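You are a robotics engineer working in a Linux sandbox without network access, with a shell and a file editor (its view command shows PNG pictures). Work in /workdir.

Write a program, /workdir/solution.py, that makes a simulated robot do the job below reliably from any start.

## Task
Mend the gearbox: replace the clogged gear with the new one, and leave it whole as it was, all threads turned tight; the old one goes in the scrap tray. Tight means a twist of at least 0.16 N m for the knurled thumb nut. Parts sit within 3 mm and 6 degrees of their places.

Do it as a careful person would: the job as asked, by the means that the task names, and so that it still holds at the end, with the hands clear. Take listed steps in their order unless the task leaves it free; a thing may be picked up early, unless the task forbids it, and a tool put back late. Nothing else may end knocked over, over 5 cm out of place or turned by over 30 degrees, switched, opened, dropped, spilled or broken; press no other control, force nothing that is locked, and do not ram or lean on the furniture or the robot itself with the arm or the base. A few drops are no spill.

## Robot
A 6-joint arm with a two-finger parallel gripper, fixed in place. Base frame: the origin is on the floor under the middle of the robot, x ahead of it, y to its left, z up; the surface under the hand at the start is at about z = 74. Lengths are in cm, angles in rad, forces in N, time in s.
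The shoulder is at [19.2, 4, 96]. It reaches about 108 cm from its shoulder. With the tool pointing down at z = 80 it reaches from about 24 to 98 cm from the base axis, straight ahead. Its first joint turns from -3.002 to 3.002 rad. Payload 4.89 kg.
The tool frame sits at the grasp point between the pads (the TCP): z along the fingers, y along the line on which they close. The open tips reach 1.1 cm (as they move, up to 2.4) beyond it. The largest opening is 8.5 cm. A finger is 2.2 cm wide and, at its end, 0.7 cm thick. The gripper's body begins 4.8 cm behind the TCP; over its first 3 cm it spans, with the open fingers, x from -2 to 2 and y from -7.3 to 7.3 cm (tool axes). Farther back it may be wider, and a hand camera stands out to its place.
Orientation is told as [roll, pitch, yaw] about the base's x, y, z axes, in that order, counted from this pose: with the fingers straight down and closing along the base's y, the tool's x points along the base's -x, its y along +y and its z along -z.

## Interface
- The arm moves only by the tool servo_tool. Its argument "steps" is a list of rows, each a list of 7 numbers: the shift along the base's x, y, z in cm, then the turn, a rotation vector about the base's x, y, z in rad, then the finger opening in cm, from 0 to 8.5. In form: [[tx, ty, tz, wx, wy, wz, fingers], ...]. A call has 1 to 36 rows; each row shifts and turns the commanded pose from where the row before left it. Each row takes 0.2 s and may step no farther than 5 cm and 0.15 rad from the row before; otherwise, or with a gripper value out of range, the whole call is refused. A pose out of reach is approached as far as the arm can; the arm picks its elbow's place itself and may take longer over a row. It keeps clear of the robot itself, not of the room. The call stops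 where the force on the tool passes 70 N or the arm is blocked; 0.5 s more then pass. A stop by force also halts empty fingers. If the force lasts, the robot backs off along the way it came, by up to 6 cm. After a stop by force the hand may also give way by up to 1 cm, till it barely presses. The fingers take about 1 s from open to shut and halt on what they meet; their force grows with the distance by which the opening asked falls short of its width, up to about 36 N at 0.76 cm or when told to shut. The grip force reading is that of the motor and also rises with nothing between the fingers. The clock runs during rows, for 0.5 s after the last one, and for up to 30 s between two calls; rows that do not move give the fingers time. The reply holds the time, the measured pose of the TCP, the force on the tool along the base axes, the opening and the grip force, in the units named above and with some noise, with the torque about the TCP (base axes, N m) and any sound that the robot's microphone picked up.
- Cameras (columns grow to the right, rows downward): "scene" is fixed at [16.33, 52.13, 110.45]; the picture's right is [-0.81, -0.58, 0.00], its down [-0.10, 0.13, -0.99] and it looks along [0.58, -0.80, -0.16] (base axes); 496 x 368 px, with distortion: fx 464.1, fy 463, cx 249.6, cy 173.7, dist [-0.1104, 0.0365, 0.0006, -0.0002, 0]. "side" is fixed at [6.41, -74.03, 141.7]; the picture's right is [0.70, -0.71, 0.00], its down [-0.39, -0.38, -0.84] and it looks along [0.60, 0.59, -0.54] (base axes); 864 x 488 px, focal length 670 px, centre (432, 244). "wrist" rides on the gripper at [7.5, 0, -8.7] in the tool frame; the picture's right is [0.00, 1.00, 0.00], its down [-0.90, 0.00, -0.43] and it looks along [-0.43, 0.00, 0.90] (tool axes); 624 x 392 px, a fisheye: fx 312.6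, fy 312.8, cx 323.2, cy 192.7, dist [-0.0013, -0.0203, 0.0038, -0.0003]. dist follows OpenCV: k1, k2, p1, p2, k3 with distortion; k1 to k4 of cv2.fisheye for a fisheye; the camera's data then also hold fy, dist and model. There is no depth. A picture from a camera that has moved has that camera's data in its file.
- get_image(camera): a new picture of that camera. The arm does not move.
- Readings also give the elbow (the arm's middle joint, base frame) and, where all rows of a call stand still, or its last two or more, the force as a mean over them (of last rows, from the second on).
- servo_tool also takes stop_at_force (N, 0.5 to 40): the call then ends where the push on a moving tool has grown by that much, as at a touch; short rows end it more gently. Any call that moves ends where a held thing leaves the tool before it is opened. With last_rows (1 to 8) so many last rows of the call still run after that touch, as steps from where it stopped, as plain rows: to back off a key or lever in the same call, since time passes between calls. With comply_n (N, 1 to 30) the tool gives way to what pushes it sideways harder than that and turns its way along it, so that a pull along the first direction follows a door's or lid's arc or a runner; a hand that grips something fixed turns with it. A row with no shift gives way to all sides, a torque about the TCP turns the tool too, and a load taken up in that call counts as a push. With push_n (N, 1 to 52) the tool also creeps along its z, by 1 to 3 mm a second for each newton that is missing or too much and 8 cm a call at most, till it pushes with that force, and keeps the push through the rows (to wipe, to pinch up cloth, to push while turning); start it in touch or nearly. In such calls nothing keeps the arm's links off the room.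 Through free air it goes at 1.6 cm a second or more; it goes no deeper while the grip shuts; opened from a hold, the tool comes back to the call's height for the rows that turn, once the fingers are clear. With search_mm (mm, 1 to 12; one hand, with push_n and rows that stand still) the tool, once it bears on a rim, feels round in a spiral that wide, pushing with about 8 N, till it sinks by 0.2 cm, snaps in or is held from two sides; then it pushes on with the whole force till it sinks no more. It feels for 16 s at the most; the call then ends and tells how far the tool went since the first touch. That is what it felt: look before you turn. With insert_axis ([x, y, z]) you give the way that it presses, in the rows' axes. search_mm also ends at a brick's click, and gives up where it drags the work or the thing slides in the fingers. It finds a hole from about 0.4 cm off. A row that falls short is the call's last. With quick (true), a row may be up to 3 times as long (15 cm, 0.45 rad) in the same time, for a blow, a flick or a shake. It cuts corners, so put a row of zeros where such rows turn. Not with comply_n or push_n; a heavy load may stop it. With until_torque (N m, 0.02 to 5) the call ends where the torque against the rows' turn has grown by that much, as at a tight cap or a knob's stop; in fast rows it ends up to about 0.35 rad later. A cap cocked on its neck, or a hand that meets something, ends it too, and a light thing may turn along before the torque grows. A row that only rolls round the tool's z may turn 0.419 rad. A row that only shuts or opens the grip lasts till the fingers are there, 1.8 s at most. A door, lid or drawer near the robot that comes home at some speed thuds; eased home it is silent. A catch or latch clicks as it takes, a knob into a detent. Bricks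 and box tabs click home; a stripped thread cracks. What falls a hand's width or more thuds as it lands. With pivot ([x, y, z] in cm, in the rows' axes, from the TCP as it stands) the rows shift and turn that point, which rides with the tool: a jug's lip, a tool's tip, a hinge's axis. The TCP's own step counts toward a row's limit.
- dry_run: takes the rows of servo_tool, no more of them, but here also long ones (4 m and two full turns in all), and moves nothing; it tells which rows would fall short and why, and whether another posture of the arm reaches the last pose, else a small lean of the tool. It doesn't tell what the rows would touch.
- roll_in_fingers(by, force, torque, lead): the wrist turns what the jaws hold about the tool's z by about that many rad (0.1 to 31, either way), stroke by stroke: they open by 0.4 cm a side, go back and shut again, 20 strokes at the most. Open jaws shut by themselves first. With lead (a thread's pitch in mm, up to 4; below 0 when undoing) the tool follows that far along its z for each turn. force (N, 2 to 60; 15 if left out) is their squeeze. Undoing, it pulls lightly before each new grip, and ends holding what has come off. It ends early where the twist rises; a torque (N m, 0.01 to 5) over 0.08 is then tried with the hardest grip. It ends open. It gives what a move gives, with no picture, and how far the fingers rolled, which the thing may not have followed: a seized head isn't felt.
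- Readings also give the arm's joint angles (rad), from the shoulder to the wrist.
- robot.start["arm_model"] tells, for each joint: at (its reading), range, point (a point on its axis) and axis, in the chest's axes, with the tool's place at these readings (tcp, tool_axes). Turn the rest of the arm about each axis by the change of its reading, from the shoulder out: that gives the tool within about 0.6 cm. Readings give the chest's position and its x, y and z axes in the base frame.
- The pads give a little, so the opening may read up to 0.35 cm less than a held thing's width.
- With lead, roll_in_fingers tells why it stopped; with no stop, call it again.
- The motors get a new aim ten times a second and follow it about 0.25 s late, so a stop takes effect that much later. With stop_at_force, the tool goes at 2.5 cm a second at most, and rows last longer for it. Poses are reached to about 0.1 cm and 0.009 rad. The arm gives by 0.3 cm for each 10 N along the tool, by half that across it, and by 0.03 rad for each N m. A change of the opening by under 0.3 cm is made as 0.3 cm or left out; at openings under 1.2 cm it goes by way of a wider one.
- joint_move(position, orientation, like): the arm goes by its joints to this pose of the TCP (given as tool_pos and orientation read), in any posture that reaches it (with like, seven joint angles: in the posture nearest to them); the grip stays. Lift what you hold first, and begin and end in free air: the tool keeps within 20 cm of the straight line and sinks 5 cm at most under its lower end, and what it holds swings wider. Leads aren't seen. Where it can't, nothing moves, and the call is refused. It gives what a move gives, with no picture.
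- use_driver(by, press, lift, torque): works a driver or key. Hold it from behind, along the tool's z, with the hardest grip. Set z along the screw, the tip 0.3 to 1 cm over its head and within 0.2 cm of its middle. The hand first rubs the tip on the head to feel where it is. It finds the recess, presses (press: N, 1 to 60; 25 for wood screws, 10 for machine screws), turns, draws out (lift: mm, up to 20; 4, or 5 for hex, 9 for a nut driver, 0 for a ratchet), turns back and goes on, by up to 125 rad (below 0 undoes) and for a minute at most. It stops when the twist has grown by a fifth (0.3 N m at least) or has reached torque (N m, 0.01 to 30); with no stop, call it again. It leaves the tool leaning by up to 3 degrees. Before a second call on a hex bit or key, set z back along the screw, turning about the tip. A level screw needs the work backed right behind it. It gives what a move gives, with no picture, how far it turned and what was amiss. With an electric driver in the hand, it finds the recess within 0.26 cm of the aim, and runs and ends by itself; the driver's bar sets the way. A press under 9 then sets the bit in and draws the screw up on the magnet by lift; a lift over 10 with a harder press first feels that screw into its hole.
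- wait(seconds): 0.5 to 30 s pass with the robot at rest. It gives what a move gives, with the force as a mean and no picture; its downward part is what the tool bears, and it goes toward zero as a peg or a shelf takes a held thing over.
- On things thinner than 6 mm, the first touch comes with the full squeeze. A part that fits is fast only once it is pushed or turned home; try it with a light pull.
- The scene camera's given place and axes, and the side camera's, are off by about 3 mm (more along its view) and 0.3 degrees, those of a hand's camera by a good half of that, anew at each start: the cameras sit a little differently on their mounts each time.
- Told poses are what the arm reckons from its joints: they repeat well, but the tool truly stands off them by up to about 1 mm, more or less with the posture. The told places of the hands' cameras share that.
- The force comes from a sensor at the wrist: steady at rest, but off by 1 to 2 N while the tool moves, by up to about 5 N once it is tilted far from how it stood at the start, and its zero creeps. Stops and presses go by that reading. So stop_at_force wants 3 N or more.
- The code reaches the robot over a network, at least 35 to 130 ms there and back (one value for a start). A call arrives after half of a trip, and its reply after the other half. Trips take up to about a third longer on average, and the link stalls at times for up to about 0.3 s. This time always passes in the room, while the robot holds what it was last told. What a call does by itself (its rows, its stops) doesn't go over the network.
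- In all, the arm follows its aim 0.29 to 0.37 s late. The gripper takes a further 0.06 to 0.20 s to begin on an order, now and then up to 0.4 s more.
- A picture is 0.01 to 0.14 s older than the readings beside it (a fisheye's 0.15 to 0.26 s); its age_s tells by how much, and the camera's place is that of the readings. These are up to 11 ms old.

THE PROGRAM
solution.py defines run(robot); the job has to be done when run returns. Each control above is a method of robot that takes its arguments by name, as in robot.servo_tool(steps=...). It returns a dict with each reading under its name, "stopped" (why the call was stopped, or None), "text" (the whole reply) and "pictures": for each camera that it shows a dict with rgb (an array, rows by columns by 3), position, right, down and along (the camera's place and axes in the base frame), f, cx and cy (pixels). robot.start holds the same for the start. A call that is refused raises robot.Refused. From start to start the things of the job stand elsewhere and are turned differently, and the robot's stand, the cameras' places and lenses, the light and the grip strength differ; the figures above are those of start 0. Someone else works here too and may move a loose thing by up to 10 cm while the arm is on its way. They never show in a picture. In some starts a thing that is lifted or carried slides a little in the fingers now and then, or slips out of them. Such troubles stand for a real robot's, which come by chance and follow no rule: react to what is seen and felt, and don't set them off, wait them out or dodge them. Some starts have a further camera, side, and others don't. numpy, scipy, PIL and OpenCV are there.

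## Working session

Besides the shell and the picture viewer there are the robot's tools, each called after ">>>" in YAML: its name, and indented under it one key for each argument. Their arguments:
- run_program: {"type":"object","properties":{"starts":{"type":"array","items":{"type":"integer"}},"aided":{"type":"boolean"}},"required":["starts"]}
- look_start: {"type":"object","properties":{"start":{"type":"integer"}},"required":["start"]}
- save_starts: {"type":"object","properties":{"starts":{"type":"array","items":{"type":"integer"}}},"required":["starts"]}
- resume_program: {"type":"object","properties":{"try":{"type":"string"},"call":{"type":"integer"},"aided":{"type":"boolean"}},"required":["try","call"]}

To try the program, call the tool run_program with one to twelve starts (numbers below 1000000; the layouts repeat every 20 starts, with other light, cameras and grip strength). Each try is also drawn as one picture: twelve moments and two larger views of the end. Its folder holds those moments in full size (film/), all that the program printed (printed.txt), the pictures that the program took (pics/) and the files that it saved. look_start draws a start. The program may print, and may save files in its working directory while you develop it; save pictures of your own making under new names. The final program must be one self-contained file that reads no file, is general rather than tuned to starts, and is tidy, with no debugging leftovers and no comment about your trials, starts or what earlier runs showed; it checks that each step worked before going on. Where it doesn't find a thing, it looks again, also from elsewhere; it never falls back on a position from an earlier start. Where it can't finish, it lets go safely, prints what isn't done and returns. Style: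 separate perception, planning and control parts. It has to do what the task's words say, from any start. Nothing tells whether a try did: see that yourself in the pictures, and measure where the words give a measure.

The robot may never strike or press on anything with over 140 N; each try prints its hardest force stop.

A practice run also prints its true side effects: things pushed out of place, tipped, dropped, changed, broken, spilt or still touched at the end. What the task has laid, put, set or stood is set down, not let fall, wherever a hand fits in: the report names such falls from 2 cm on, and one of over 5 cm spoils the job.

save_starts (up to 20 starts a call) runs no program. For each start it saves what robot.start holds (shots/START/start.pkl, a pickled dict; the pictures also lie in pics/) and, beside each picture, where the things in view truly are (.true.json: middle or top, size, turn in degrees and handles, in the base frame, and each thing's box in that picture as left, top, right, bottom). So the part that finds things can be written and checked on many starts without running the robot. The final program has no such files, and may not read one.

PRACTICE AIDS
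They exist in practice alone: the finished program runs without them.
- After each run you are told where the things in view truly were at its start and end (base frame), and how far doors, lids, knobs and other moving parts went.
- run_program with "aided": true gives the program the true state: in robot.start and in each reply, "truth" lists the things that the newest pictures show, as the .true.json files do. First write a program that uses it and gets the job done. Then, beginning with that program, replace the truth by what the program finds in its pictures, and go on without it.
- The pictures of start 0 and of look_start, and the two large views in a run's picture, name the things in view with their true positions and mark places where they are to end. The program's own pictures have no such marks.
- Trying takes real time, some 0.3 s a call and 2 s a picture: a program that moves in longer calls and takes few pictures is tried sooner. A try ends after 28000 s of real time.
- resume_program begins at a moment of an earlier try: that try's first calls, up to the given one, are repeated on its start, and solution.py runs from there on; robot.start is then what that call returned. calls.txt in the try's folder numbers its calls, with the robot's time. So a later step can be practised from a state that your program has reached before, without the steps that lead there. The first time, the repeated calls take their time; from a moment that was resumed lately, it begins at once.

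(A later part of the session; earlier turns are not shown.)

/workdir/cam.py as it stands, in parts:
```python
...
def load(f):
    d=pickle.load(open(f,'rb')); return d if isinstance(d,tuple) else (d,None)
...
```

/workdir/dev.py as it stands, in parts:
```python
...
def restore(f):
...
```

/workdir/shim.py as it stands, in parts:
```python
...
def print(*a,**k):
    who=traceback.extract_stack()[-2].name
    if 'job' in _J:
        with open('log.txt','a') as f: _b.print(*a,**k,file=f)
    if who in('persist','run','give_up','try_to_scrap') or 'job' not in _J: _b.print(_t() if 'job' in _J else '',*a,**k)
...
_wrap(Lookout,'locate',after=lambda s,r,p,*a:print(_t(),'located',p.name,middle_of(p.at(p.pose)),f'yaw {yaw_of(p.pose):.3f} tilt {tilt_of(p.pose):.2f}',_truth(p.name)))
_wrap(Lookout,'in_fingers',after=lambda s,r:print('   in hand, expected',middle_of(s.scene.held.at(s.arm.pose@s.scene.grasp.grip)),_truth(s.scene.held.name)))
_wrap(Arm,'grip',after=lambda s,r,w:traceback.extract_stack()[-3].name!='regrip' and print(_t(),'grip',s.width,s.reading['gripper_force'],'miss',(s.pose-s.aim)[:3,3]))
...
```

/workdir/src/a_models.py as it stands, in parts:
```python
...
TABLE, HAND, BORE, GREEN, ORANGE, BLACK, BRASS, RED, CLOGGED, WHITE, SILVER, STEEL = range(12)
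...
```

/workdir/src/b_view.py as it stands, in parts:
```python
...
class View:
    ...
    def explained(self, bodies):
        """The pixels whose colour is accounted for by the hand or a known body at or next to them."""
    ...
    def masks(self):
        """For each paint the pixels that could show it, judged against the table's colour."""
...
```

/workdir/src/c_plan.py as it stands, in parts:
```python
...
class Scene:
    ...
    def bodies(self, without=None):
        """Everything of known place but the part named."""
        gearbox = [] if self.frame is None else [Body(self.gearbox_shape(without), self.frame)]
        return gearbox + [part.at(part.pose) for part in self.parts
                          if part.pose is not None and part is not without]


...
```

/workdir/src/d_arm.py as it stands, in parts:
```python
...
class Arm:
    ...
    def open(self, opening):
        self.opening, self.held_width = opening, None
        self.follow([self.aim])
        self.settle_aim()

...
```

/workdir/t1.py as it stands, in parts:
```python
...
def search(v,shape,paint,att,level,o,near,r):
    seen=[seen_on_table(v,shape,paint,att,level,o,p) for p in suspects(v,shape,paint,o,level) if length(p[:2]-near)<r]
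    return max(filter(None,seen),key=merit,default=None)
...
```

```bash
cd /workdir; echo "--- 12"; cut -c1-210 runs/022_start12/printed.txt | grep -v '^ tw' | head -50; echo "--- 4 tray"; grep -n "tray" runs/022_start4/printed.txt | cut -c1-220 | head -50
```

```text
--- 12
[0.0] == s01 find the things
[26.4] gearbox True [ 68.047 -24.948  74.12 ] yaw 0.003 tilt 0.000 [ 0.144 -0.041 -0.075  0.     0.001 -0.     0.005]
   p5 spot scrap tray: [ 74.313 -54.492  74.128] yaw -0.005 tilt 0.000 e 0.92 c 0.99
   p5 spot new gear: [ 74.382 -33.671  74.118] yaw 0.000 tilt 0.000 e 0.96 c 0.95
[40.5]   touch(3) at [54.59, -18.43, 76.42] left 0.91 [0.1, 0.2, 0.9]
[41.9] felt 74.03 [ 68.046 -24.948  74.03 ] yaw 0.003 tilt 0.000 [ 0.142 -0.078  0.005  0.     0.001 -0.     0.001]
[41.9] == s02 take off the second thumb nut
[53.2] grip 2.38 43.1 miss [0.037 0.013 0.02 ]
[142.8]   pull True 88.96 [-0.2, -0.1, -0.4]
take off the second thumb nut: it slipped out of the fingers
[148.4] DROP second thumb nut at [58.18, -21.0, 91.5] stopped in row 13: the held thing left the tool; the commanded pose is now the measured one [0.0, 0.0, 1.0]] heard: thud stopped in row 13: the held thing l
[149.9] == s03 take off the second thumb nut
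   p6 leads second thumb nut: [[66.1, -25.3, 86.3], [60.3, -21.7, 75.3], [72.6, -47.8, 75.3], [69.3, -54.0, 75.7]] [([60.3, -21.6, 75.3], -28.0, 51), ([72.2, -25.0, 85.2], -90.0, 0)]
   p9 anyhow 3 views at [ 66.517 -26.017  86.315]: [ 67.794 -25.57   84.6  ] yaw -0.44 tilt 0.48 e 0.77 c 0.96 cpu 6
[168.4] located second thumb nut [ 67.794 -25.57   84.6  ] yaw -0.445 tilt 0.48 [([60.3, -21.6, 75.3], -28.0, 51), ([72.2, -25.0, 85.2], -90.0, 0)]
   p10 confirm: d [ 0.178  0.018 -0.002] w [ 0.    -0.     0.222] e 0.78 c 0.99
   p10 spot second thumb nut: None
[179.9] located second thumb nut [ 67.972 -25.552  84.597] yaw -0.222 tilt 0.48 [([60.3, -21.6, 75.3], -28.0, 51), ([72.2, -25.0, 85.2], -90.0, 0)]
Stopped: the fingers can't get at the second thumb nut. Not done: take off the second thumb nut, take off the first thumb nut, take off the fan bracket, take off the gear cover, take off the large gear, take of
--- 4 tray
3:   p6 spot scrap tray: [ 74.209 -54.464  74.145] yaw 0.001 tilt 0.000 e 0.91 c 0.99
70:   p31 leads scrap tray: [[73.1, -55.4, 75.5]] [([74.0, -55.0, 74.4], -90.0, None), ([74.0, -55.0, 75.5], -90.0, 0)]
72:[594.7] located scrap tray [ 74.395 -54.904  75.233] yaw 0.005 tilt 0.09 [([74.0, -55.0, 74.4], -90.0, None), ([74.0, -55.0, 75.5], -90.0, 0)]
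74:   p33 leads scrap tray: [[74.0, -54.8, 75.5]] [([74.0, -55.0, 74.4], -90.0, None), ([74.0, -55.0, 75.5], -90.0, 0)]
75:   p34 leads scrap tray: [[74.1, -54.6, 75.5]] [([74.0, -55.0, 74.4], -90.0, None), ([74.0, -55.0, 75.5], -90.0, 0)]
76:   p35 leads scrap tray: [[73.9, -54.6, 75.5]] [([74.0, -55.0, 74.4], -90.0, None), ([74.0, -55.0, 75.5], -90.0, 0)]
77:   p36 leads scrap tray: [[74.2, -55.0, 75.5]] [([74.0, -55.0, 74.4], -90.0, None), ([74.0, -55.0, 75.5], -90.0, 0)]
78:   p37 leads scrap tray: [[74.1, -54.9, 75.5]] [([74.0, -55.0, 74.4], -90.0, None), ([74.0, -55.0, 75.5], -90.0, 0)]
79:   p38 leads scrap tray: [[74.1, -54.8, 75.5]] [([74.0, -55.0, 74.4], -90.0, None), ([74.0, -55.0, 75.5], -90.0, 0)]
80:   p39 leads scrap tray: [[74.1, -54.7, 75.5]] [([74.0, -55.0, 74.4], -90.0, None), ([74.0, -55.0, 75.5], -90.0, 0)]
81:   p40 leads scrap tray: [[74.2, -54.8, 75.5]] [([74.0, -55.0, 74.4], -90.0, None), ([74.0, -55.0, 75.5], -90.0, 0)]
82:   p41 leads scrap tray: [[74.3, -54.9, 75.5]] [([74.0, -55.0, 74.4], -90.0, None), ([74.0, -55.0, 75.5], -90.0, 0)]
83:   p42 leads scrap tray: [[74.2, -55.0, 75.5]] [([74.0, -55.0, 74.4], -90.0, None), ([74.0, -55.0, 75.5], -90.0, 0)]
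84:   p43 leads scrap tray: [[74.1, -54.9, 75.5]] [([74.0, -55.0, 74.4], -90.0, None), ([74.0, -55.0, 75.5], -90.0, 0)]
85:   p44 leads scrap tray: [[74.1, -54.8, 75.5]] [([74.0, -55.0, 74.4], -90.0, None), ([74.0, -55.0, 75.5], -90.0, 0)]
86:   p45 leads scrap tray: [[74.0, -54.8, 75.5]] [([74.0, -55.0, 74.4], -90.0, None), ([74.0, -55.0, 75.5], -90.0, 0)]
87:   p46 leads scrap tray: [[74.1, -54.6, 75.5]] [([74.0, -55.0, 74.4], -90.0, None), ([74.0, -55.0, 75.5], -90.0, 0)]
88:   p47 leads scrap tray: [[74.0, -54.7, 75.5]] [([74.0, -55.0, 74.4], -90.0, None), ([74.0, -55.0, 75.5], -90.0, 0)]
89:   p48 leads scrap tray: [[74.1, -54.9, 75.5]] [([74.0, -55.0, 74.4], -90.0, None), ([74.0, -55.0, 75.5], -90.0, 0)]
90:   p49 leads scrap tray: [[74.1, -54.9, 75.5]] [([74.0, -55.0, 74.4], -90.0, None), ([74.0, -55.0, 75.5], -90.0, 0)]
91:   p50 leads scrap tray: [[74.1, -54.8, 75.5]] [([74.0, -55.0, 74.4], -90.0, None), ([74.0, -55.0, 75.5], -90.0, 0)]
92:   p51 leads scrap tray: [[74.1, -54.7, 75.5]] [([74.0, -55.0, 74.4], -90.0, None), ([74.0, -55.0, 75.5], -90.0, 0)]
93:   p52 leads scrap tray: [[74.1, -54.8, 75.5]] [([74.0, -55.0, 74.4], -90.0, None), ([74.0, -55.0, 75.5], -90.0, 0)]
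94:   p53 leads scrap tray: [[74.3, -54.9, 75.5]] [([74.0, -55.0, 74.4], -90.0, None), ([74.0, -55.0, 75.5], -90.0, 0)]
95:   p54 leads scrap tray: [[74.2, -54.8, 75.5]] [([74.0, -55.0, 74.4], -90.0, None), ([74.0, -55.0, 75.5], -90.0, 0)]
96:   p55 leads scrap tray: [[74.1, -54.9, 75.5]] [([74.0, -55.0, 74.4], -90.0, None), ([74.0, -55.0, 75.5], -90.0, 0)]
97:   p56 leads scrap tray: [[74.2, -54.8, 75.5]] [([74.0, -55.0, 74.4], -90.0, None), ([74.0, -55.0, 75.5], -90.0, 0)]
98:For now, the scrap tray wasn't found.
158:[1028.7] == s17 see that the clogged gear is in the tray
159:   p78 leads scrap tray: [[74.0, -54.8, 75.5]] [([74.0, -55.0, 74.4], -90.0, None), ([74.0, -55.0, 75.5], -90.0, 0)]
160:   p79 leads scrap tray: [[74.1, -54.6, 75.5]] [([74.0, -55.0, 74.4], -90.0, None), ([74.0, -55.0, 75.5], -90.0, 0)]
161:   p80 leads scrap tray: [[73.9, -54.7, 75.5]] [([74.0, -55.0, 74.4], -90.0, None), ([74.0, -55.0, 75.5], -90.0, 0)]
162:   p81 leads scrap tray: [[74.1, -54.9, 75.5]] [([74.0, -55.0, 74.4], -90.0, None), ([74.0, -55.0, 75.5], -90.0, 0)]
163:   p82 leads scrap tray: [[74.1, -54.9, 75.5]] [([74.0, -55.0, 74.4], -90.0, None), ([74.0, -55.0, 75.5], -90.0, 0)]
164:   p83 leads scrap tray: [[74.1, -54.8, 75.5]] [([74.0, -55.0, 74.4], -90.0, None), ([74.0, -55.0, 75.5], -90.0, 0)]
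165:   p84 leads scrap tray: [[74.1, -54.7, 75.5]] [([74.0, -55.0, 74.4], -90.0, None), ([74.0, -55.0, 75.5], -90.0, 0)]
166:   p85 leads scrap tray: [[74.2, -54.8, 75.5]] [([74.0, -55.0, 74.4], -90.0, None), ([74.0, -55.0, 75.5], -90.0, 0)]
167:   p86 leads scrap tray: [[74.3, -54.9, 75.5]] [([74.0, -55.0, 74.4], -90.0, None), ([74.0, -55.0, 75.5], -90.0, 0)]
168:   p87 leads scrap tray: [[74.3, -55.0, 75.5]] [([74.0, -55.0, 74.4], -90.0, None), ([74.0, -55.0, 75.5], -90.0, 0)]
169:   p88 leads scrap tray: [[74.0, -54.9, 75.5]] [([74.0, -55.0, 74.4], -90.0, None), ([74.0, -55.0, 75.5], -90.0, 0)]
170:   p89 leads scrap tray: [[74.1, -54.8, 75.5]] [([74.0, -55.0, 74.4], -90.0, None), ([74.0, -55.0, 75.5], -90.0, 0)]
171:   p90 leads scrap tray: [[74.0, -54.7, 75.5]] [([74.0, -55.0, 74.4], -90.0, None), ([74.0, -55.0, 75.5], -90.0, 0)]
172:   p91 leads scrap tray: [[74.1, -54.6, 75.5]] [([74.0, -55.0, 74.4], -90.0, None), ([74.0, -55.0, 75.5], -90.0, 0)]
173:   p92 leads scrap tray: [[74.0, -54.7, 75.5]] [([74.0, -55.0, 74.4], -90.0, None), ([74.0, -55.0, 75.5], -90.0, 0)]
174:   p93 leads scrap tray: [[74.1, -54.9, 75.5]] [([74.0, -55.0, 74.4], -90.0, None), ([74.0, -55.0, 75.5], -90.0, 0)]
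175:   p94 leads scrap tray: [[74.1, -54.9, 75.5]] [([74.0, -55.0, 74.4], -90.0, None), ([74.0, -55.0, 75.5], -90.0, 0)]
176:   p95 leads scrap tray: [[74.1, -54.7, 75.5]] [([74.0, -55.0, 74.4], -90.0, None), ([74.0, -55.0, 75.5], -90.0, 0)]
177:   p96 leads scrap tray: [[74.2, -54.7, 75.5]] [([74.0, -55.0, 74.4], -90.0, None), ([74.0, -55.0, 75.5], -90.0, 0)]
178:   p97 leads scrap tray: [[74.2, -54.8, 75.5]] [([74.0, -55.0, 74.4], -90.0, None), ([74.0, -55.0, 75.5], -90.0, 0)]
179:   p98 leads scrap tray: [[74.4, -54.9, 75.5]] [([74.0, -55.0, 74.4], -90.0, None), ([74.0, -55.0, 75.5], -90.0, 0)]
```

```bash
cd /workdir; python3 - <<'E'
import pickle,numpy as np
for k in (0,3,4,7):
    s=pickle.load(open(f'shots/{k}/start.pkl','rb'))
    print(k,{a:b for a,b in s.items() if a not in('pictures','text','arm_model','truth')})
    if k in(0,4): print(s['arm_model'])
E
```

```text
0 {'stopped': None, 'time': 0.0, 'tool_pos': [31.79, -38.55, 111.6], 'orientation': [0.0, 0.0, 0.0], 'contact_force': [0.0, 0.0, 0.0], 'ft_torque': [0.0, 0.0, 0.0], 'gripper_width': 8.51, 'gripper_force': 0.0, 'joint angles': [-1.274, -0.112, 0.0, 1.745, 1.634, 1.571, -1.274], 'elbow': [5.3, 4.7, 138.18], 'chest position': [-0.0, -0.01, 96.01], 'chest axes': [[1.0, 0.0, 0.0], [0.0, 1.0, 0.0], [0.0, 0.0, 1.0]]}
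{'at': [-1.27409, -0.11153, 0.0, 1.74446, 1.63293, 1.5708, -1.27426], 'range': [[-2.96706, 2.96706], [-1.65806, 1.95477], [0.0, 0.0], [0.03491, 2.86234], [-1.15192, 4.76475], [-2.96706, 2.96706], [-3.05433, 3.05433]], 'point': [[6.0, 0.0, 0.0], [19.2, 4.04, 0.0], [19.2, 4.04, 0.0], [5.29, 4.73, 42.24], [16.73, -32.68, 39.8], [28.87, -28.97, 39.8], [31.8, -38.53, 29.8]], 'axis': [[0.0, 0.0, 1.0], [0.9563, 0.2924, 0.0], [0.0, 0.0, 0.0], [0.9563, 0.2924, 0.0], [-0.9563, -0.2924, 0.0], [-0.2924, 0.9563, 0.0], [0.0, 0.0, -1.0]], 'slides': [False, False, False, False, False, False, False], 'tcp': [31.8, -38.53, 15.6], 'tool_axes': [[-1.0, -0.0001, 0.0], [-0.0001, 1.0, 0.0], [0.0, 0.0, -1.0]]}
3 {'stopped': None, 'time': 0.0, 'tool_pos': [27.59, -48.02, 113.52], 'orientation': [0.002, 0.0, 0.0], 'contact_force': [0.0, 0.0, 0.0], 'ft_torque': [0.0, 0.0, 0.0], 'gripper_width': 8.51, 'gripper_force': 0.1, 'joint angles': [-1.405, 0.042, 0.0, 1.548, 1.588, 1.571, -1.405], 'elbow': [6.99, -1.59, 138.49], 'chest position': [0.01, 0.02, 95.99], 'chest axes': [[1.0, 0.0, 0.0], [0.0, 1.0, 0.0], [0.0, 0.0, 1.0]]}
4 {'stopped': None, 'time': 0.0, 'tool_pos': [36.74, -52.26, 108.57], 'orientation': [0.0, 0.0, 0.0], 'contact_force': [0.0, 0.0, 0.0], 'ft_torque': [0.0, 0.0, 0.0], 'gripper_width': 8.52, 'gripper_force': 0.0, 'joint angles': [-1.262, 0.243, 0.0, 1.443, 1.686, 1.571, -1.262], 'elbow': [9.81, -9.48, 137.31], 'chest position': [-0.01, 0.01, 96.01], 'chest axes': [[1.0, 0.0, 0.0], [0.0, 1.0, 0.0], [0.0, 0.0, 1.0]]}
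{'at': [-1.26205, 0.24208, 0.0, 1.44356, 1.68581, 1.57115, -1.26222], 'range': [[-2.96706, 2.96706], [-1.65806, 1.95477], [0.0, 0.0], [0.03491, 2.86234], [-1.15192, 4.76475], [-2.96706, 2.96706], [-3.05433, 3.05433]], 'point': [[6.0, 0.0, 0.0], [19.15, 4.19, 0.0], [19.15, 4.19, 0.0], [9.76, -9.49, 41.26], [21.6, -46.59, 36.77], [33.7, -42.73, 36.77], [36.73, -52.26, 26.77]], 'axis': [[0.0, 0.0, 1.0], [0.9527, 0.3039, 0.0], [0.0, 0.0, 0.0], [0.9527, 0.3039, 0.0], [-0.9527, -0.3039, 0.0], [-0.3039, 0.9527, -0.0002], [-0.0003, -0.0003, -1.0]], 'slides': [False, False, False, False, False, False, False], 'tcp': [36.73, -52.27, 12.57], 'tool_axes': [[-1.0, -0.0002, 0.0003], [-0.0002, 1.0, -0.0003], [-0.0003, -0.0003, -1.0]]}
7 {'stopped': None, 'time': 0.0, 'tool_pos': [54.53, 12.86, 105.35], 'orientation': [0.0, 0.0, 0.0], 'contact_force': [0.0, 0.0, 0.0], 'ft_torque': [0.0, 0.0, 0.0], 'gripper_width': 8.51, 'gripper_force': 0.1, 'joint angles': [-0.01, 0.005, 0.0, 1.794, 1.799, 1.571, -0.01], 'elbow': [6.19, 0.7, 138.5], 'chest position': [0.0, 0.01, 96.02], 'chest axes': [[1.0, 0.0, 0.0], [0.0, 1.0, 0.0], [0.0, 0.0, 1.0]]}
```

```bash
cd /workdir; python3 - <<'E'
import json,glob,numpy as np
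for k in range(20):
    d={}
    for f in glob.glob(f'shots/{k}/pics/*.true.json'):
        j=json.load(open(f)); j=j if isinstance(j,list) else j.get('things',j)
        for t in j: d.setdefault(t['name'],t)
    def g(key): 
        r=[t.get('centre',t.get('middle',t.get('top'))) for n,t in d.items() if key in n]; return r[:1]
    tr=g('tray')
    print(k,'fan',g('fan'),'tray',tr,'new',g('new'), 'dist',tr and round(np.hypot(tr[0][0]-6,tr[0][1]),1))
print(list(d))
E
```

```text
0 fan [[63.0, -15.0, 84.4]] tray [[69.0, -45.0, 74.4]] new [[63.8, -30.4, 74.7]] dist 77.4
1 fan [[58.0, -10.0, 84.4]] tray [[64.0, -40.0, 74.4]] new [[66.8, -17.1, 74.7]] dist 70.5
2 fan [[63.0, -10.0, 84.4]] tray [[69.0, -40.0, 74.4]] new [[79.8, -3.4, 74.7]] dist 74.6
3 fan [[53.0, -20.0, 84.4]] tray [[59.0, -50.0, 74.4]] new [[62.0, -40.8, 74.7]] dist 72.9
4 fan [[68.0, -25.0, 84.4]] tray [[74.0, -55.0, 74.4]] new [[65.8, -13.9, 74.7]] dist 87.5
5 fan [[63.0, -15.0, 84.4]] tray [[69.0, -45.0, 74.4]] new [[61.5, -27.2, 74.7]] dist 77.4
6 fan [[58.0, -10.0, 84.4]] tray [[64.0, -40.0, 74.4]] new [[55.5, -0.1, 74.7]] dist 70.5
7 fan [[73.0, -5.0, 84.4]] tray [[79.0, -35.0, 74.4]] new [[69.7, -16.3, 74.7]] dist 81.0
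8 fan [[63.0, -5.0, 84.4]] tray [[69.0, -35.0, 74.4]] new [[56.9, 8.2, 74.7]] dist 72.1
9 fan [[63.0, -15.0, 84.4]] tray [[69.0, -45.0, 74.4]] new [[45.0, -9.5, 74.7]] dist 77.4
10 fan [[73.0, -15.0, 84.4]] tray [[79.0, -45.0, 74.4]] new [[83.9, -23.7, 74.7]] dist 85.8
11 fan [[58.0, -20.0, 84.4]] tray [[64.0, -50.0, 74.4]] new [[52.4, -34.7, 74.7]] dist 76.6
12 fan [[68.0, -25.0, 84.4]] tray [[74.0, -55.0, 74.4]] new [[74.3, -33.7, 74.7]] dist 87.5
13 fan [[68.0, -5.0, 84.4]] tray [[74.0, -35.0, 74.4]] new [[75.2, -14.2, 74.7]] dist 76.5
14 fan [[68.0, -15.0, 84.4]] tray [[74.0, -45.0, 74.4]] new [[74.0, -28.2, 74.7]] dist 81.5
15 fan [[63.0, -10.0, 84.4]] tray [[69.0, -40.0, 74.4]] new [[53.5, -18.3, 74.7]] dist 74.6
16 fan [[63.0, -10.0, 84.4]] tray [[69.0, -40.0, 74.4]] new [[50.4, -9.3, 74.7]] dist 74.6
17 fan [[73.0, -15.0, 84.4]] tray [[79.0, -45.0, 74.4]] new [[68.6, -26.6, 74.7]] dist 85.8
18 fan [[63.0, -10.0, 84.4]] tray [[69.0, -40.0, 74.4]] new [[46.9, -11.5, 74.7]] dist 74.6
19 fan [[63.0, -10.0, 84.4]] tray [[69.0, -40.0, 74.4]] new [[52.2, -17.1, 74.7]] dist 74.6
['new gear', 'filament guide', 'large reduction gear', 'gear cover', 'bracket fan', 'knurled thumb nut', 'clogged gear', 'scrap tray']
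```

```bash
cd /workdir; cat mont.py | head -20; python3 - <<'E'
from dev import *
ims=[]
for f in ['runs/022_start12/p006.pkl','runs/022_start12/p007.pkl','runs/022_start12/p008.pkl']:
    s,v,st=restore(f)
    a=v.raw[:,:,::-1].astype(np.uint8).copy()
    m=v.masks[SILVER]&~v.explained(s.bodies(without=s.stack[-1]))
    b=a.copy(); b[m]=(255,0,255)
    ims.append(np.hstack([a,b]))
cv2.imwrite('v/a.png',np.vstack(ims))
E
```

```text
import sys,pickle,cv2,numpy as np,glob
def load(f):
    d=pickle.load(open(f,'rb')); return d[0] if isinstance(d,tuple) else d
def mont(ims,cols,out):
    h=max(i.shape[0] for i in ims); w=max(i.shape[1] for i in ims)
    ims=[cv2.copyMakeBorder(i,0,h-i.shape[0],0,w-i.shape[1],0) for i in ims]
    while len(ims)%cols: ims.append(ims[0]*0)
    cv2.imwrite(out,np.vstack([np.hstack(ims[i:i+cols]) for i in range(0,len(ims),cols)]))
if __name__=='__main__':
    d=sys.argv[1]; cols=int(sys.argv[2]); sc=float(sys.argv[3]); box=None if sys.argv[4]=='-' else [int(x) for x in sys.argv[4].split(',')]
    ims=[]
    for n in sys.argv[5:]:
      for f in sorted(glob.glob(f'{d}/**/{n}.pkl',recursive=True)):
        im=load(f)['rgb'][:,:,::-1]
        if box: im=im[box[1]:box[3],box[0]:box[2]]
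        im=cv2.resize(im,None,fx=sc,fy=sc,interpolation=cv2.INTER_CUBIC); cv2.putText(im,f.split('/')[-1][:-4],(5,20),0,.7,(0,0,255),2); ims.append(im)
    mont(ims,cols,'v/a.png')
```

View /workdir/v/a.png

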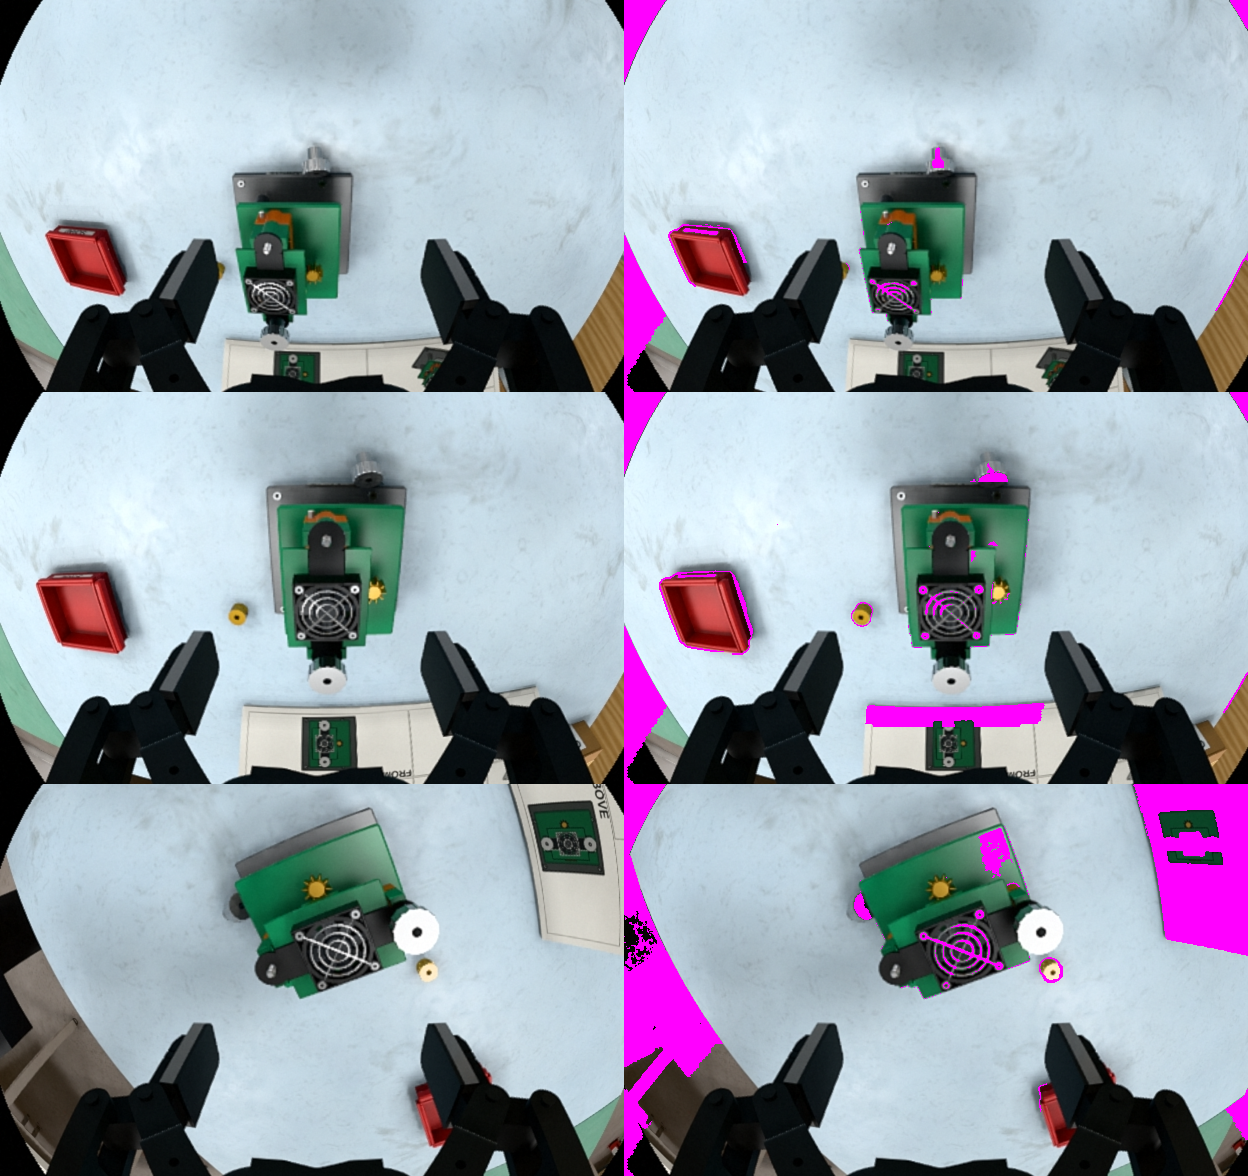

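```bash
cd /workdir; for s in 4 5 6 7 8 9 10 11 12 13 14 15; do echo "-- $s"; grep -A1 "in_fingers" runs/022_start$s/printed.txt | grep -v '^--' | paste - - | sed -E 's/ +/ /g; s/in hand, expected/E/' | cut -c1-200 | python3 -c "
import sys,re,numpy as np
for l in sys.stdin:
    m=re.search(r'p(\d+) in_fingers: d \[(.*?)\] w \[(.*?)\] e (\S+) c (\S+).*E \[(.*?)\] \[(.*)',l)
    if not m: print(l); continue
    d=np.array(m[2].split(),float); E=np.array(m[6].split(),float)
    ts=[np.array(x.split(','),float) for x in re.findall(r'\(\[(.*?)\]',m[7])]
    t=min(ts,key=lambda t:np.linalg.norm(t-E)) if ts else None
    if np.linalg.norm(d)>0.15 or float(m[4])<.7: print(' p',m[1],'d',d.round(2),'w',np.array(m[3].split(),float).round(2),'e',m[4],'c',m[5],'truth-exp',None if t is None else (t-E).round(2))
"; done
```

```text
-- 4
 p 70 d [ 0.13  0.03 -0.09] w [ 0. -0.  0.] e 0.81 c 0.96 truth-exp [-0.03  0.05  0.01]
-- 5
 p 21 d [ 0.02  0.07 -0.18] w [ 0. -0. -0.] e 0.90 c 0.89 truth-exp [ 0.06  0.04 -0.29]
 p 22 d [ 0.03  0.07 -0.19] w [ 0.01 -0.   -0.  ] e 0.91 c 0.88 truth-exp [-0.02  0.05 -0.27]
 p 23 d [ 0.05  0.05 -0.21] w [ 0.01 -0.   -0.  ] e 0.90 c 0.88 truth-exp [ 0.06  0.03 -0.3 ]
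 p 48 d [-0.1   0.01  0.15] w [-0.    0.02  0.  ] e 0.81 c 0.77 truth-exp [-0.03 -0.12 -0.02]
-- 6
 p 21 d [-0.07 -0.16  0.28] w [ 0. -0.  0.] e 0.91 c 0.91 truth-exp [-0.14 -0.15  0.2 ]
 p 23 d [-0.1  -0.16  0.04] w [ 0.01 -0.    0.  ] e 0.92 c 0.86 truth-exp [-0.19 -0.15  0.02]
 p 24 d [-0.09 -0.14  0.07] w [ 0.01 -0.01  0.  ] e 0.92 c 0.85 truth-exp [-0.15 -0.13  0.02]
 p 25 d [-0.08 -0.16  0.04] w [ 0.01 -0.   -0.  ] e 0.94 c 0.84 truth-exp [-0.15 -0.19  0.02]
 p 41 d [-0.18 -0.01  0.08] w [ 0.  0. -0.] e 0.94 c 0.87 truth-exp [-0.21 -0.07  0.02]
 p 44 d [-0.1   0.    0.14] w [-0.    0.02 -0.  ] e 0.90 c 0.75 truth-exp [-0.08 -0.07 -0.01]
-- 7
 p 33 d [ 0.09  0.   -0.12] w [-0.   -0.01 -0.  ] e 0.82 c 0.96 truth-exp [0.1  0.03 0.05]
 p 36 d [-0.09  0.01  0.13] w [-0.    0.01 -0.  ] e 0.94 c 0.89 truth-exp [0.04 0.03 0.05]
 p 39 d [-0.1   0.02  0.14] w [-0.    0.02 -0.  ] e 0.93 c 0.75 truth-exp [0.12 0.04 0.03]
-- 8
 p 27 d [ 0.04  0.02 -0.02] w [-0.   -0.01 -0.  ] e 0.67 c 0.82 truth-exp [-0.03 -0.04  0.02]
 p 43 d [-0.13  0.01  0.08] w [-0.    0.01  0.  ] e 0.93 c 0.75 truth-exp [-0.   -0.03 -0.05]
-- 9
 p 21 d [-0.08 -0.08  0.32] w [ 0.01 -0.   -0.  ] e 0.92 c 0.91 truth-exp [-0.08 -0.06  0.29]
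 p 35 d [ 0.09  0.01 -0.13] w [-0.  0.  0.] e 0.84 c 0.95 truth-exp [ 0.02  0.05 -0.  ]
 p 41 d [-0.11  0.02  0.17] w [-0.    0.02  0.  ] e 0.92 c 0.76 truth-exp [ 0.   -0.02  0.05]
-- 10
 p 24 d [-0.11 -0.09  0.16] w [ 0.01 -0.   -0.  ] e 0.85 c 0.92 truth-exp [-0.07 -0.12  0.04]
 p 25 d [-0.09 -0.1   0.13] w [ 0.01 -0.   -0.  ] e 0.87 c 0.92 truth-exp [-0.05 -0.12  0.11]
 p 26 d [-0.07 -0.08  0.11] w [ 0.01 -0.   -0.  ] e 0.87 c 0.92 truth-exp [-0.08 -0.11  0.1 ]
 p 38 d [ 0.1   0.03 -0.14] w [ 0.   -0.01  0.  ] e 0.78 c 0.98 truth-exp [-0.05 -0.05 -0.06]
-- 11
 p 21 d [ 0.02  0.09 -0.29] w [ 0. -0. -0.] e 0.92 c 0.90 truth-exp [ 0.15  0.12 -0.33]
 p 29 d [ 0.17  0.02 -0.12] w [-0.   -0.03 -0.  ] e 0.88 c 0.75 truth-exp [ 0.07 -0.01 -0.02]
 p 41 d [-0.13  0.    0.13] w [-0.    0.02  0.  ] e 0.89 c 0.71 truth-exp [-0.04 -0.02  0.05]
-- 12
-- 13
 p 58 d [-0.13 -0.04  0.1 ] w [ 0.    0.01 -0.  ] e 0.90 c 0.77 truth-exp [-0.05  0.01 -0.06]
-- 14
 p 27 d [ 0.15  0.05 -0.07] w [-0.   -0.04 -0.  ] e 0.90 c 0.73 truth-exp [ 0.04 -0.02 -0.03]
 p 34 d [ 0.14  0.03 -0.14] w [ 0.   -0.01 -0.  ] e 0.81 c 0.96 truth-exp [0.03 0.06 0.03]
-- 15
 p 24 d [ 0.05  0.1  -0.36] w [ 0.01 -0.01  0.  ] e 0.90 c 0.89 truth-exp [ 0.07  0.19 -0.44]
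 p 26 d [ 0.15  0.21 -0.29] w [-0.03  0.02 -0.  ] e 0.36 c 0.65 truth-exp [-0.11 -0.01 -0.76]
 p 38 d [ 0.13  0.02 -0.14] w [-0.   -0.03 -0.  ] e 0.86 c 0.90 truth-exp [-0.08  0.01 -0.08]
 p 74 d [-0.15  0.01  0.21] w [-0.    0.01  0.  ] e 0.90 c 0.75 truth-exp [-0.09 -0.02 -0.02]
 p 76 d [-0.17  0.02  0.25] w [-0.  0.  0.] e 0.90 c 0.75 truth-exp [-0.12  0.01  0.02]
 p 78 d [-0.14  0.    0.06] w [-0.  0.  0.] e 0.91 c 0.75 truth-exp [-0.07  0.02 -0.06]
```

```bash
cd /workdir; for s in 5 6 9 15; do echo "-- $s"; sed -n '/fit the new gear$/,/fit the filament/p' runs/022_start$s/printed.txt | cut -c1-190; grep "spot new gear\|felt" runs/022_start$s/printed.txt | head -3| cut -c1-150; done
```

```text
-- 5
[434.3] == s09 fit the new gear
   p20 confirm: d [-0.157  0.013 -0.009] w [ 0.    -0.     0.001] e 0.95 c 0.96
[441.2] located new gear [ 61.439 -27.132  74.967] yaw 0.001 tilt 0.00 [([61.5, -27.2, 74.7], 172.0, 0)]
[446.8] grip 1.76 31.9 miss [-0.009  0.004  0.003]
   p21 in_fingers: d [ 0.017  0.067 -0.178] w [ 0.002 -0.001 -0.   ] e 0.90 c 0.89
   in hand, expected [ 63.036 -14.935  85.09 ] [([63.1, -14.9, 84.8], -126.0, 0)]
[462.2]   touch(4) at [63.01, -14.92, 82.73] left 0.86 [-0.4, -0.4, 0.0]
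[463.5]   touch(6) at [63.01, -14.92, 82.73] left 0.86 [-0.3, -0.3, -0.1]
[464.7]   touch(4) at [63.01, -14.92, 82.72] left 0.85 [-0.4, -0.5, 0.1]
   p22 in_fingers: d [ 0.029  0.07  -0.194] w [ 0.009 -0.005 -0.   ] e 0.91 c 0.88
   in hand, expected [ 63.216 -14.855  85.17 ] [([63.2, -14.8, 84.9], -126.0, 0)]
[471.4]   touch(4) at [63.22, -14.85, 86.18] left 4.31 [-0.4, -0.1, 0.1]
   p23 in_fingers: d [ 0.051  0.048 -0.214] w [ 0.01  -0.005 -0.   ] e 0.90 c 0.88
   in hand, expected [ 63.036 -14.725  85.1  ] [([63.1, -14.7, 84.8], -126.0, 0)]
fit the new gear: it has shifted in the fingers
[474.0] == s10 fit the new gear
[485.1]   touch(3.5) at [45.01, -26.96, 76.92] left 2.25 [-0.5, 0.2, 0.5]
   p24 confirm: d [0.102 0.021 0.001] w [-0. -0. -0.] e 0.95 c 0.98
[487.9] located new gear [ 45.019 -26.96   74.721] yaw 0.000 tilt 0.00 [([45.1, -27.0, 74.7], 172.0, 0)]
[494.4] grip 1.76 31.6 miss [ 0.037 -0.066 -0.041]
   p25 in_fingers: d [0.043 0.134 0.009] w [ 0.004 -0.002  0.   ] e 0.90 c 0.87
   in hand, expected [ 63.057 -14.913  85.11 ] [([63.1, -14.9, 85.1], -126.0, 0)]
[507.1]   touch(4) at [63.05, -14.89, 84.86] left 2.99 [-0.9, -0.2, -0.7]
[511.4]   touch(6) at [63.02, -14.9, 82.44] left 0.57 [-1.3, -0.6, 0.1]
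   p26 on_seat new gear: d [ 0.    -0.008  0.29 ] w [ 0.005 -0.003 -0.   ] e 0.91 c 0.79 [([63.0, -14.9, 80.5], -126.0, 0)]
[515.8] == s11 fit the filament guide
   p5 spot new gear: [ 61.596 -27.145  74.275] yaw -0.000 tilt 0.000 e 0.96 c 0.93
[40.6] felt 74.02 [ 63.032 -14.885  74.02 ] yaw 0.002 tilt 0.001 [ 0.103 -0.048  0.322  0.    -0.     0.     0.07 ]
-- 6
[433.8] == s09 fit the new gear
   p20 confirm: d [ 0.035 -0.027  0.009] w [ 0.    -0.    -0.001] e 0.95 c 1.00
[443.0] located new gear [55.612 -0.189 74.519] yaw -0.001 tilt 0.00 [([55.5, -0.1, 74.7], 24.0, 0)]
[453.9] grip 1.76 40.7 miss [-0.005 -0.053 -0.029]
   p21 in_fingers: d [-0.074 -0.159  0.275] w [ 0.005 -0.003  0.   ] e 0.91 c 0.91
   in hand, expected [58.136 -9.945 85.1  ] [([58.0, -10.1, 85.3], 164.0, 0)]
fit the new gear: it has shifted in the fingers
[465.1] == s10 fit the new gear
[476.9]   touch(3.5) at [56.06, 8.56, 76.44] left 1.77 [-0.2, 0.8, 0.5]
   p22 confirm: d [-0.115 -0.013 -0.001] w [ 0. -0. -0.] e 0.96 c 0.99
[479.9] located new gear [56.022  8.56  74.72 ] yaw 1.374 tilt 0.00 [([55.8, 8.5, 74.7], 102.0, 0)]
[485.9] grip 1.76 41.1 miss [ 0.014  0.    -0.02 ]
   p23 in_fingers: d [-0.102 -0.157  0.042] w [ 0.01  -0.005  0.   ] e 0.92 c 0.86
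   in hand, expected [58.089 -9.949 85.18 ] [([57.9, -10.1, 85.2], 164.0, 0)]
[497.5]   touch(4) at [58.07, -9.95, 85.89] left 4.02 [-0.5, -0.6, 0.8]
   p24 in_fingers: d [-0.09  -0.141  0.066] w [ 0.012 -0.006  0.   ] e 0.92 c 0.85
   in hand, expected [58.247 -9.968 85.08 ] [([58.1, -10.1, 85.1], 164.0, 0)]
[502.9]   touch(4) at [58.27, -9.98, 85.94] left 4.07 [-0.5, 0.1, 0.8]
   p25 in_fingers: d [-0.078 -0.157  0.044] w [ 0.009 -0.004 -0.   ] e 0.94 c 0.84
   in hand, expected [58.145 -9.813 85.08 ] [([58.0, -10.0, 85.1], 164.0, 1)]
[512.9]   touch(4) at [58.2, -9.83, 82.43] left 0.56 [-0.8, 0.6, 0.9]
   p26 on_seat new gear: d [ 0.021 -0.026  0.144] w [ 0.004 -0.001  0.   ] e 0.94 c 0.77 [([58.0, -10.0, 80.5], 164.0, 0)]
[517.6] == s11 fit the filament guide
   p5 spot new gear: [55.578 -0.162 73.81 ] yaw 0.000 tilt 0.000 e 0.96 c 0.99
[41.6] felt 74.02 [58.099 -9.938 74.02 ] yaw 0.003 tilt 0.000 [ 0.173  0.215  0.063 -0.    -0.001 -0.002 -0.063]
-- 9
[433.7] == s09 fit the new gear
   p20 confirm: d [0.05  0.002 0.007] w [-0.    -0.    -0.001] e 0.95 c 0.99
[442.9] located new gear [45.059 -9.489 74.507] yaw -0.001 tilt 0.00 [([45.0, -9.5, 74.7], 93.0, 0)]
[448.6] grip 1.8 41.6 miss [ 0.006 -0.038  0.013]
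   p21 in_fingers: d [-0.084 -0.076  0.322] w [ 0.008 -0.005 -0.   ] e 0.92 c 0.91
   in hand, expected [ 62.983 -14.935  85.01 ] [([62.9, -15.0, 85.3], 155.0, 0)]
fit the new gear: it has shifted in the fingers
[457.2] == s10 fit the new gear
[468.9]   touch(3.5) at [48.06, -13.47, 76.42] left 1.79 [0.3, 0.1, 0.6]
   p22 confirm: d [-0.086  0.002  0.001] w [-0. -0. -0.] e 0.96 c 0.99
[471.5] located new gear [ 48.059 -13.47   74.68 ] yaw -0.000 tilt 0.00 [([48.0, -13.5, 74.7], 94.0, 0)]
[477.4] grip 1.8 42.3 miss [ 0.044  0.022 -0.04 ]
   p23 in_fingers: d [-0.047 -0.062  0.031] w [ 0.005 -0.003 -0.   ] e 0.92 c 0.93
   in hand, expected [ 62.923 -14.97   85.04 ] [([62.9, -15.0, 85.1], 156.0, 0)]
[493.4]   touch(4) at [63.01, -14.89, 82.41] left 0.58 [0.5, -0.2, 0.9]
   p24 on_seat new gear: d [-0.03  -0.037  0.025] w [ 0.002 -0.005  0.   ] e 0.92 c 0.78 [([63.0, -15.0, 80.5], 156.0, 0)]
[497.9] == s11 fit the filament guide
   p5 spot new gear: None
   p5 spot new gear: [45.01  -9.491 73.8  ] yaw 0.000 tilt 0.000 e 0.87 c 0.94
[41.5] felt 73.98 [ 62.964 -14.954  73.98 ] yaw 0.001 tilt 0.001 [-0.035  0.057 -0.154 -0.004  0.002 -0.001  0.029]
-- 15
[450.6] == s10 fit the new gear
   p23 confirm: d [-0.253 -0.072 -0.01 ] w [ 0.    -0.     0.001] e 0.95 c 0.97
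[462.2] located new gear [ 53.375 -18.307  75.098] yaw 0.002 tilt 0.00 [([53.5, -18.3, 74.7], 106.0, 0)]
[468.5] grip 1.75 31.8 miss [0.058 0.002 0.042]
   p24 in_fingers: d [ 0.051  0.101 -0.357] w [ 0.012 -0.006  0.   ] e 0.90 c 0.89
   in hand, expected [63.029 -9.992 85.14 ] [([63.1, -9.8, 84.7], 167.0, 0)]
fit the new gear: it has shifted in the fingers
[476.8] == s11 fit the new gear
[487.6]   touch(3.5) at [62.55, -25.05, 77.14] left 2.47 [-0.2, -0.4, 0.1]
   p25 confirm: d [ 0.234 -0.004  0.001] w [-0.    -0.    -0.001] e 0.96 c 0.99
[490.2] located new gear [ 62.719 -25.054  74.722] yaw -0.001 tilt 0.00 [([62.7, -25.0, 74.7], 101.0, 0)]
[495.9] grip 1.75 31.5 miss [-0.018 -0.057  0.058]
   p26 in_fingers: d [ 0.152  0.209 -0.294] w [-0.032  0.017 -0.   ] e 0.36 c 0.65
   in hand, expected [63.107 -9.989 85.16 ] [([63.0, -10.0, 84.4], 163.0, 0)]
fit the new gear: it has shifted in the fingers
[504.4] == s12 fit the new gear
[514.8]   touch(3.5) at [54.0, -22.01, 77.35] left 2.68 [-0.2, 0.0, -0.1]
   p27 confirm: d [-0.005 -0.007  0.002] w [-0. -0. -0.] e 0.96 c 0.99
[517.6] located new gear [ 54.009 -22.01   74.721] yaw 0.000 tilt 0.00 [([53.9, -22.0, 74.7], 101.0, 0)]
[524.2] grip 1.75 31.0 miss [ 0.061 -0.016  0.019]
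   p28 in_fingers: d [-0.026 -0.036  0.   ] w [ 0.01  -0.005 -0.   ] e 0.92 c 0.90
   in hand, expected [ 63.101 -10.01   85.15 ] [([63.0, -10.0, 85.1], 163.0, 0)]
[540.1]   touch(4) at [63.12, -9.94, 82.49] left 0.62 [-0.3, 0.3, -0.2]
   p29 on_seat new gear: d [ 0.003 -0.023  0.14 ] w [ 0.005 -0.001 -0.   ] e 0.93 c 0.76 [([63.0, -10.0, 80.5], 163.0, 0)]
[544.6] == s13 fit the filament guide
   p5 spot new gear: [ 53.628 -18.235  74.408] yaw 0.000 tilt 0.000 e 0.96 c 0.97
[42.5] felt 74.02 [ 63.069 -10.009  74.021] yaw -0.002 tilt 0.001 [ 0.053 -0.09   0.509 -0.002  0.001 -0.002 -0.058]
```

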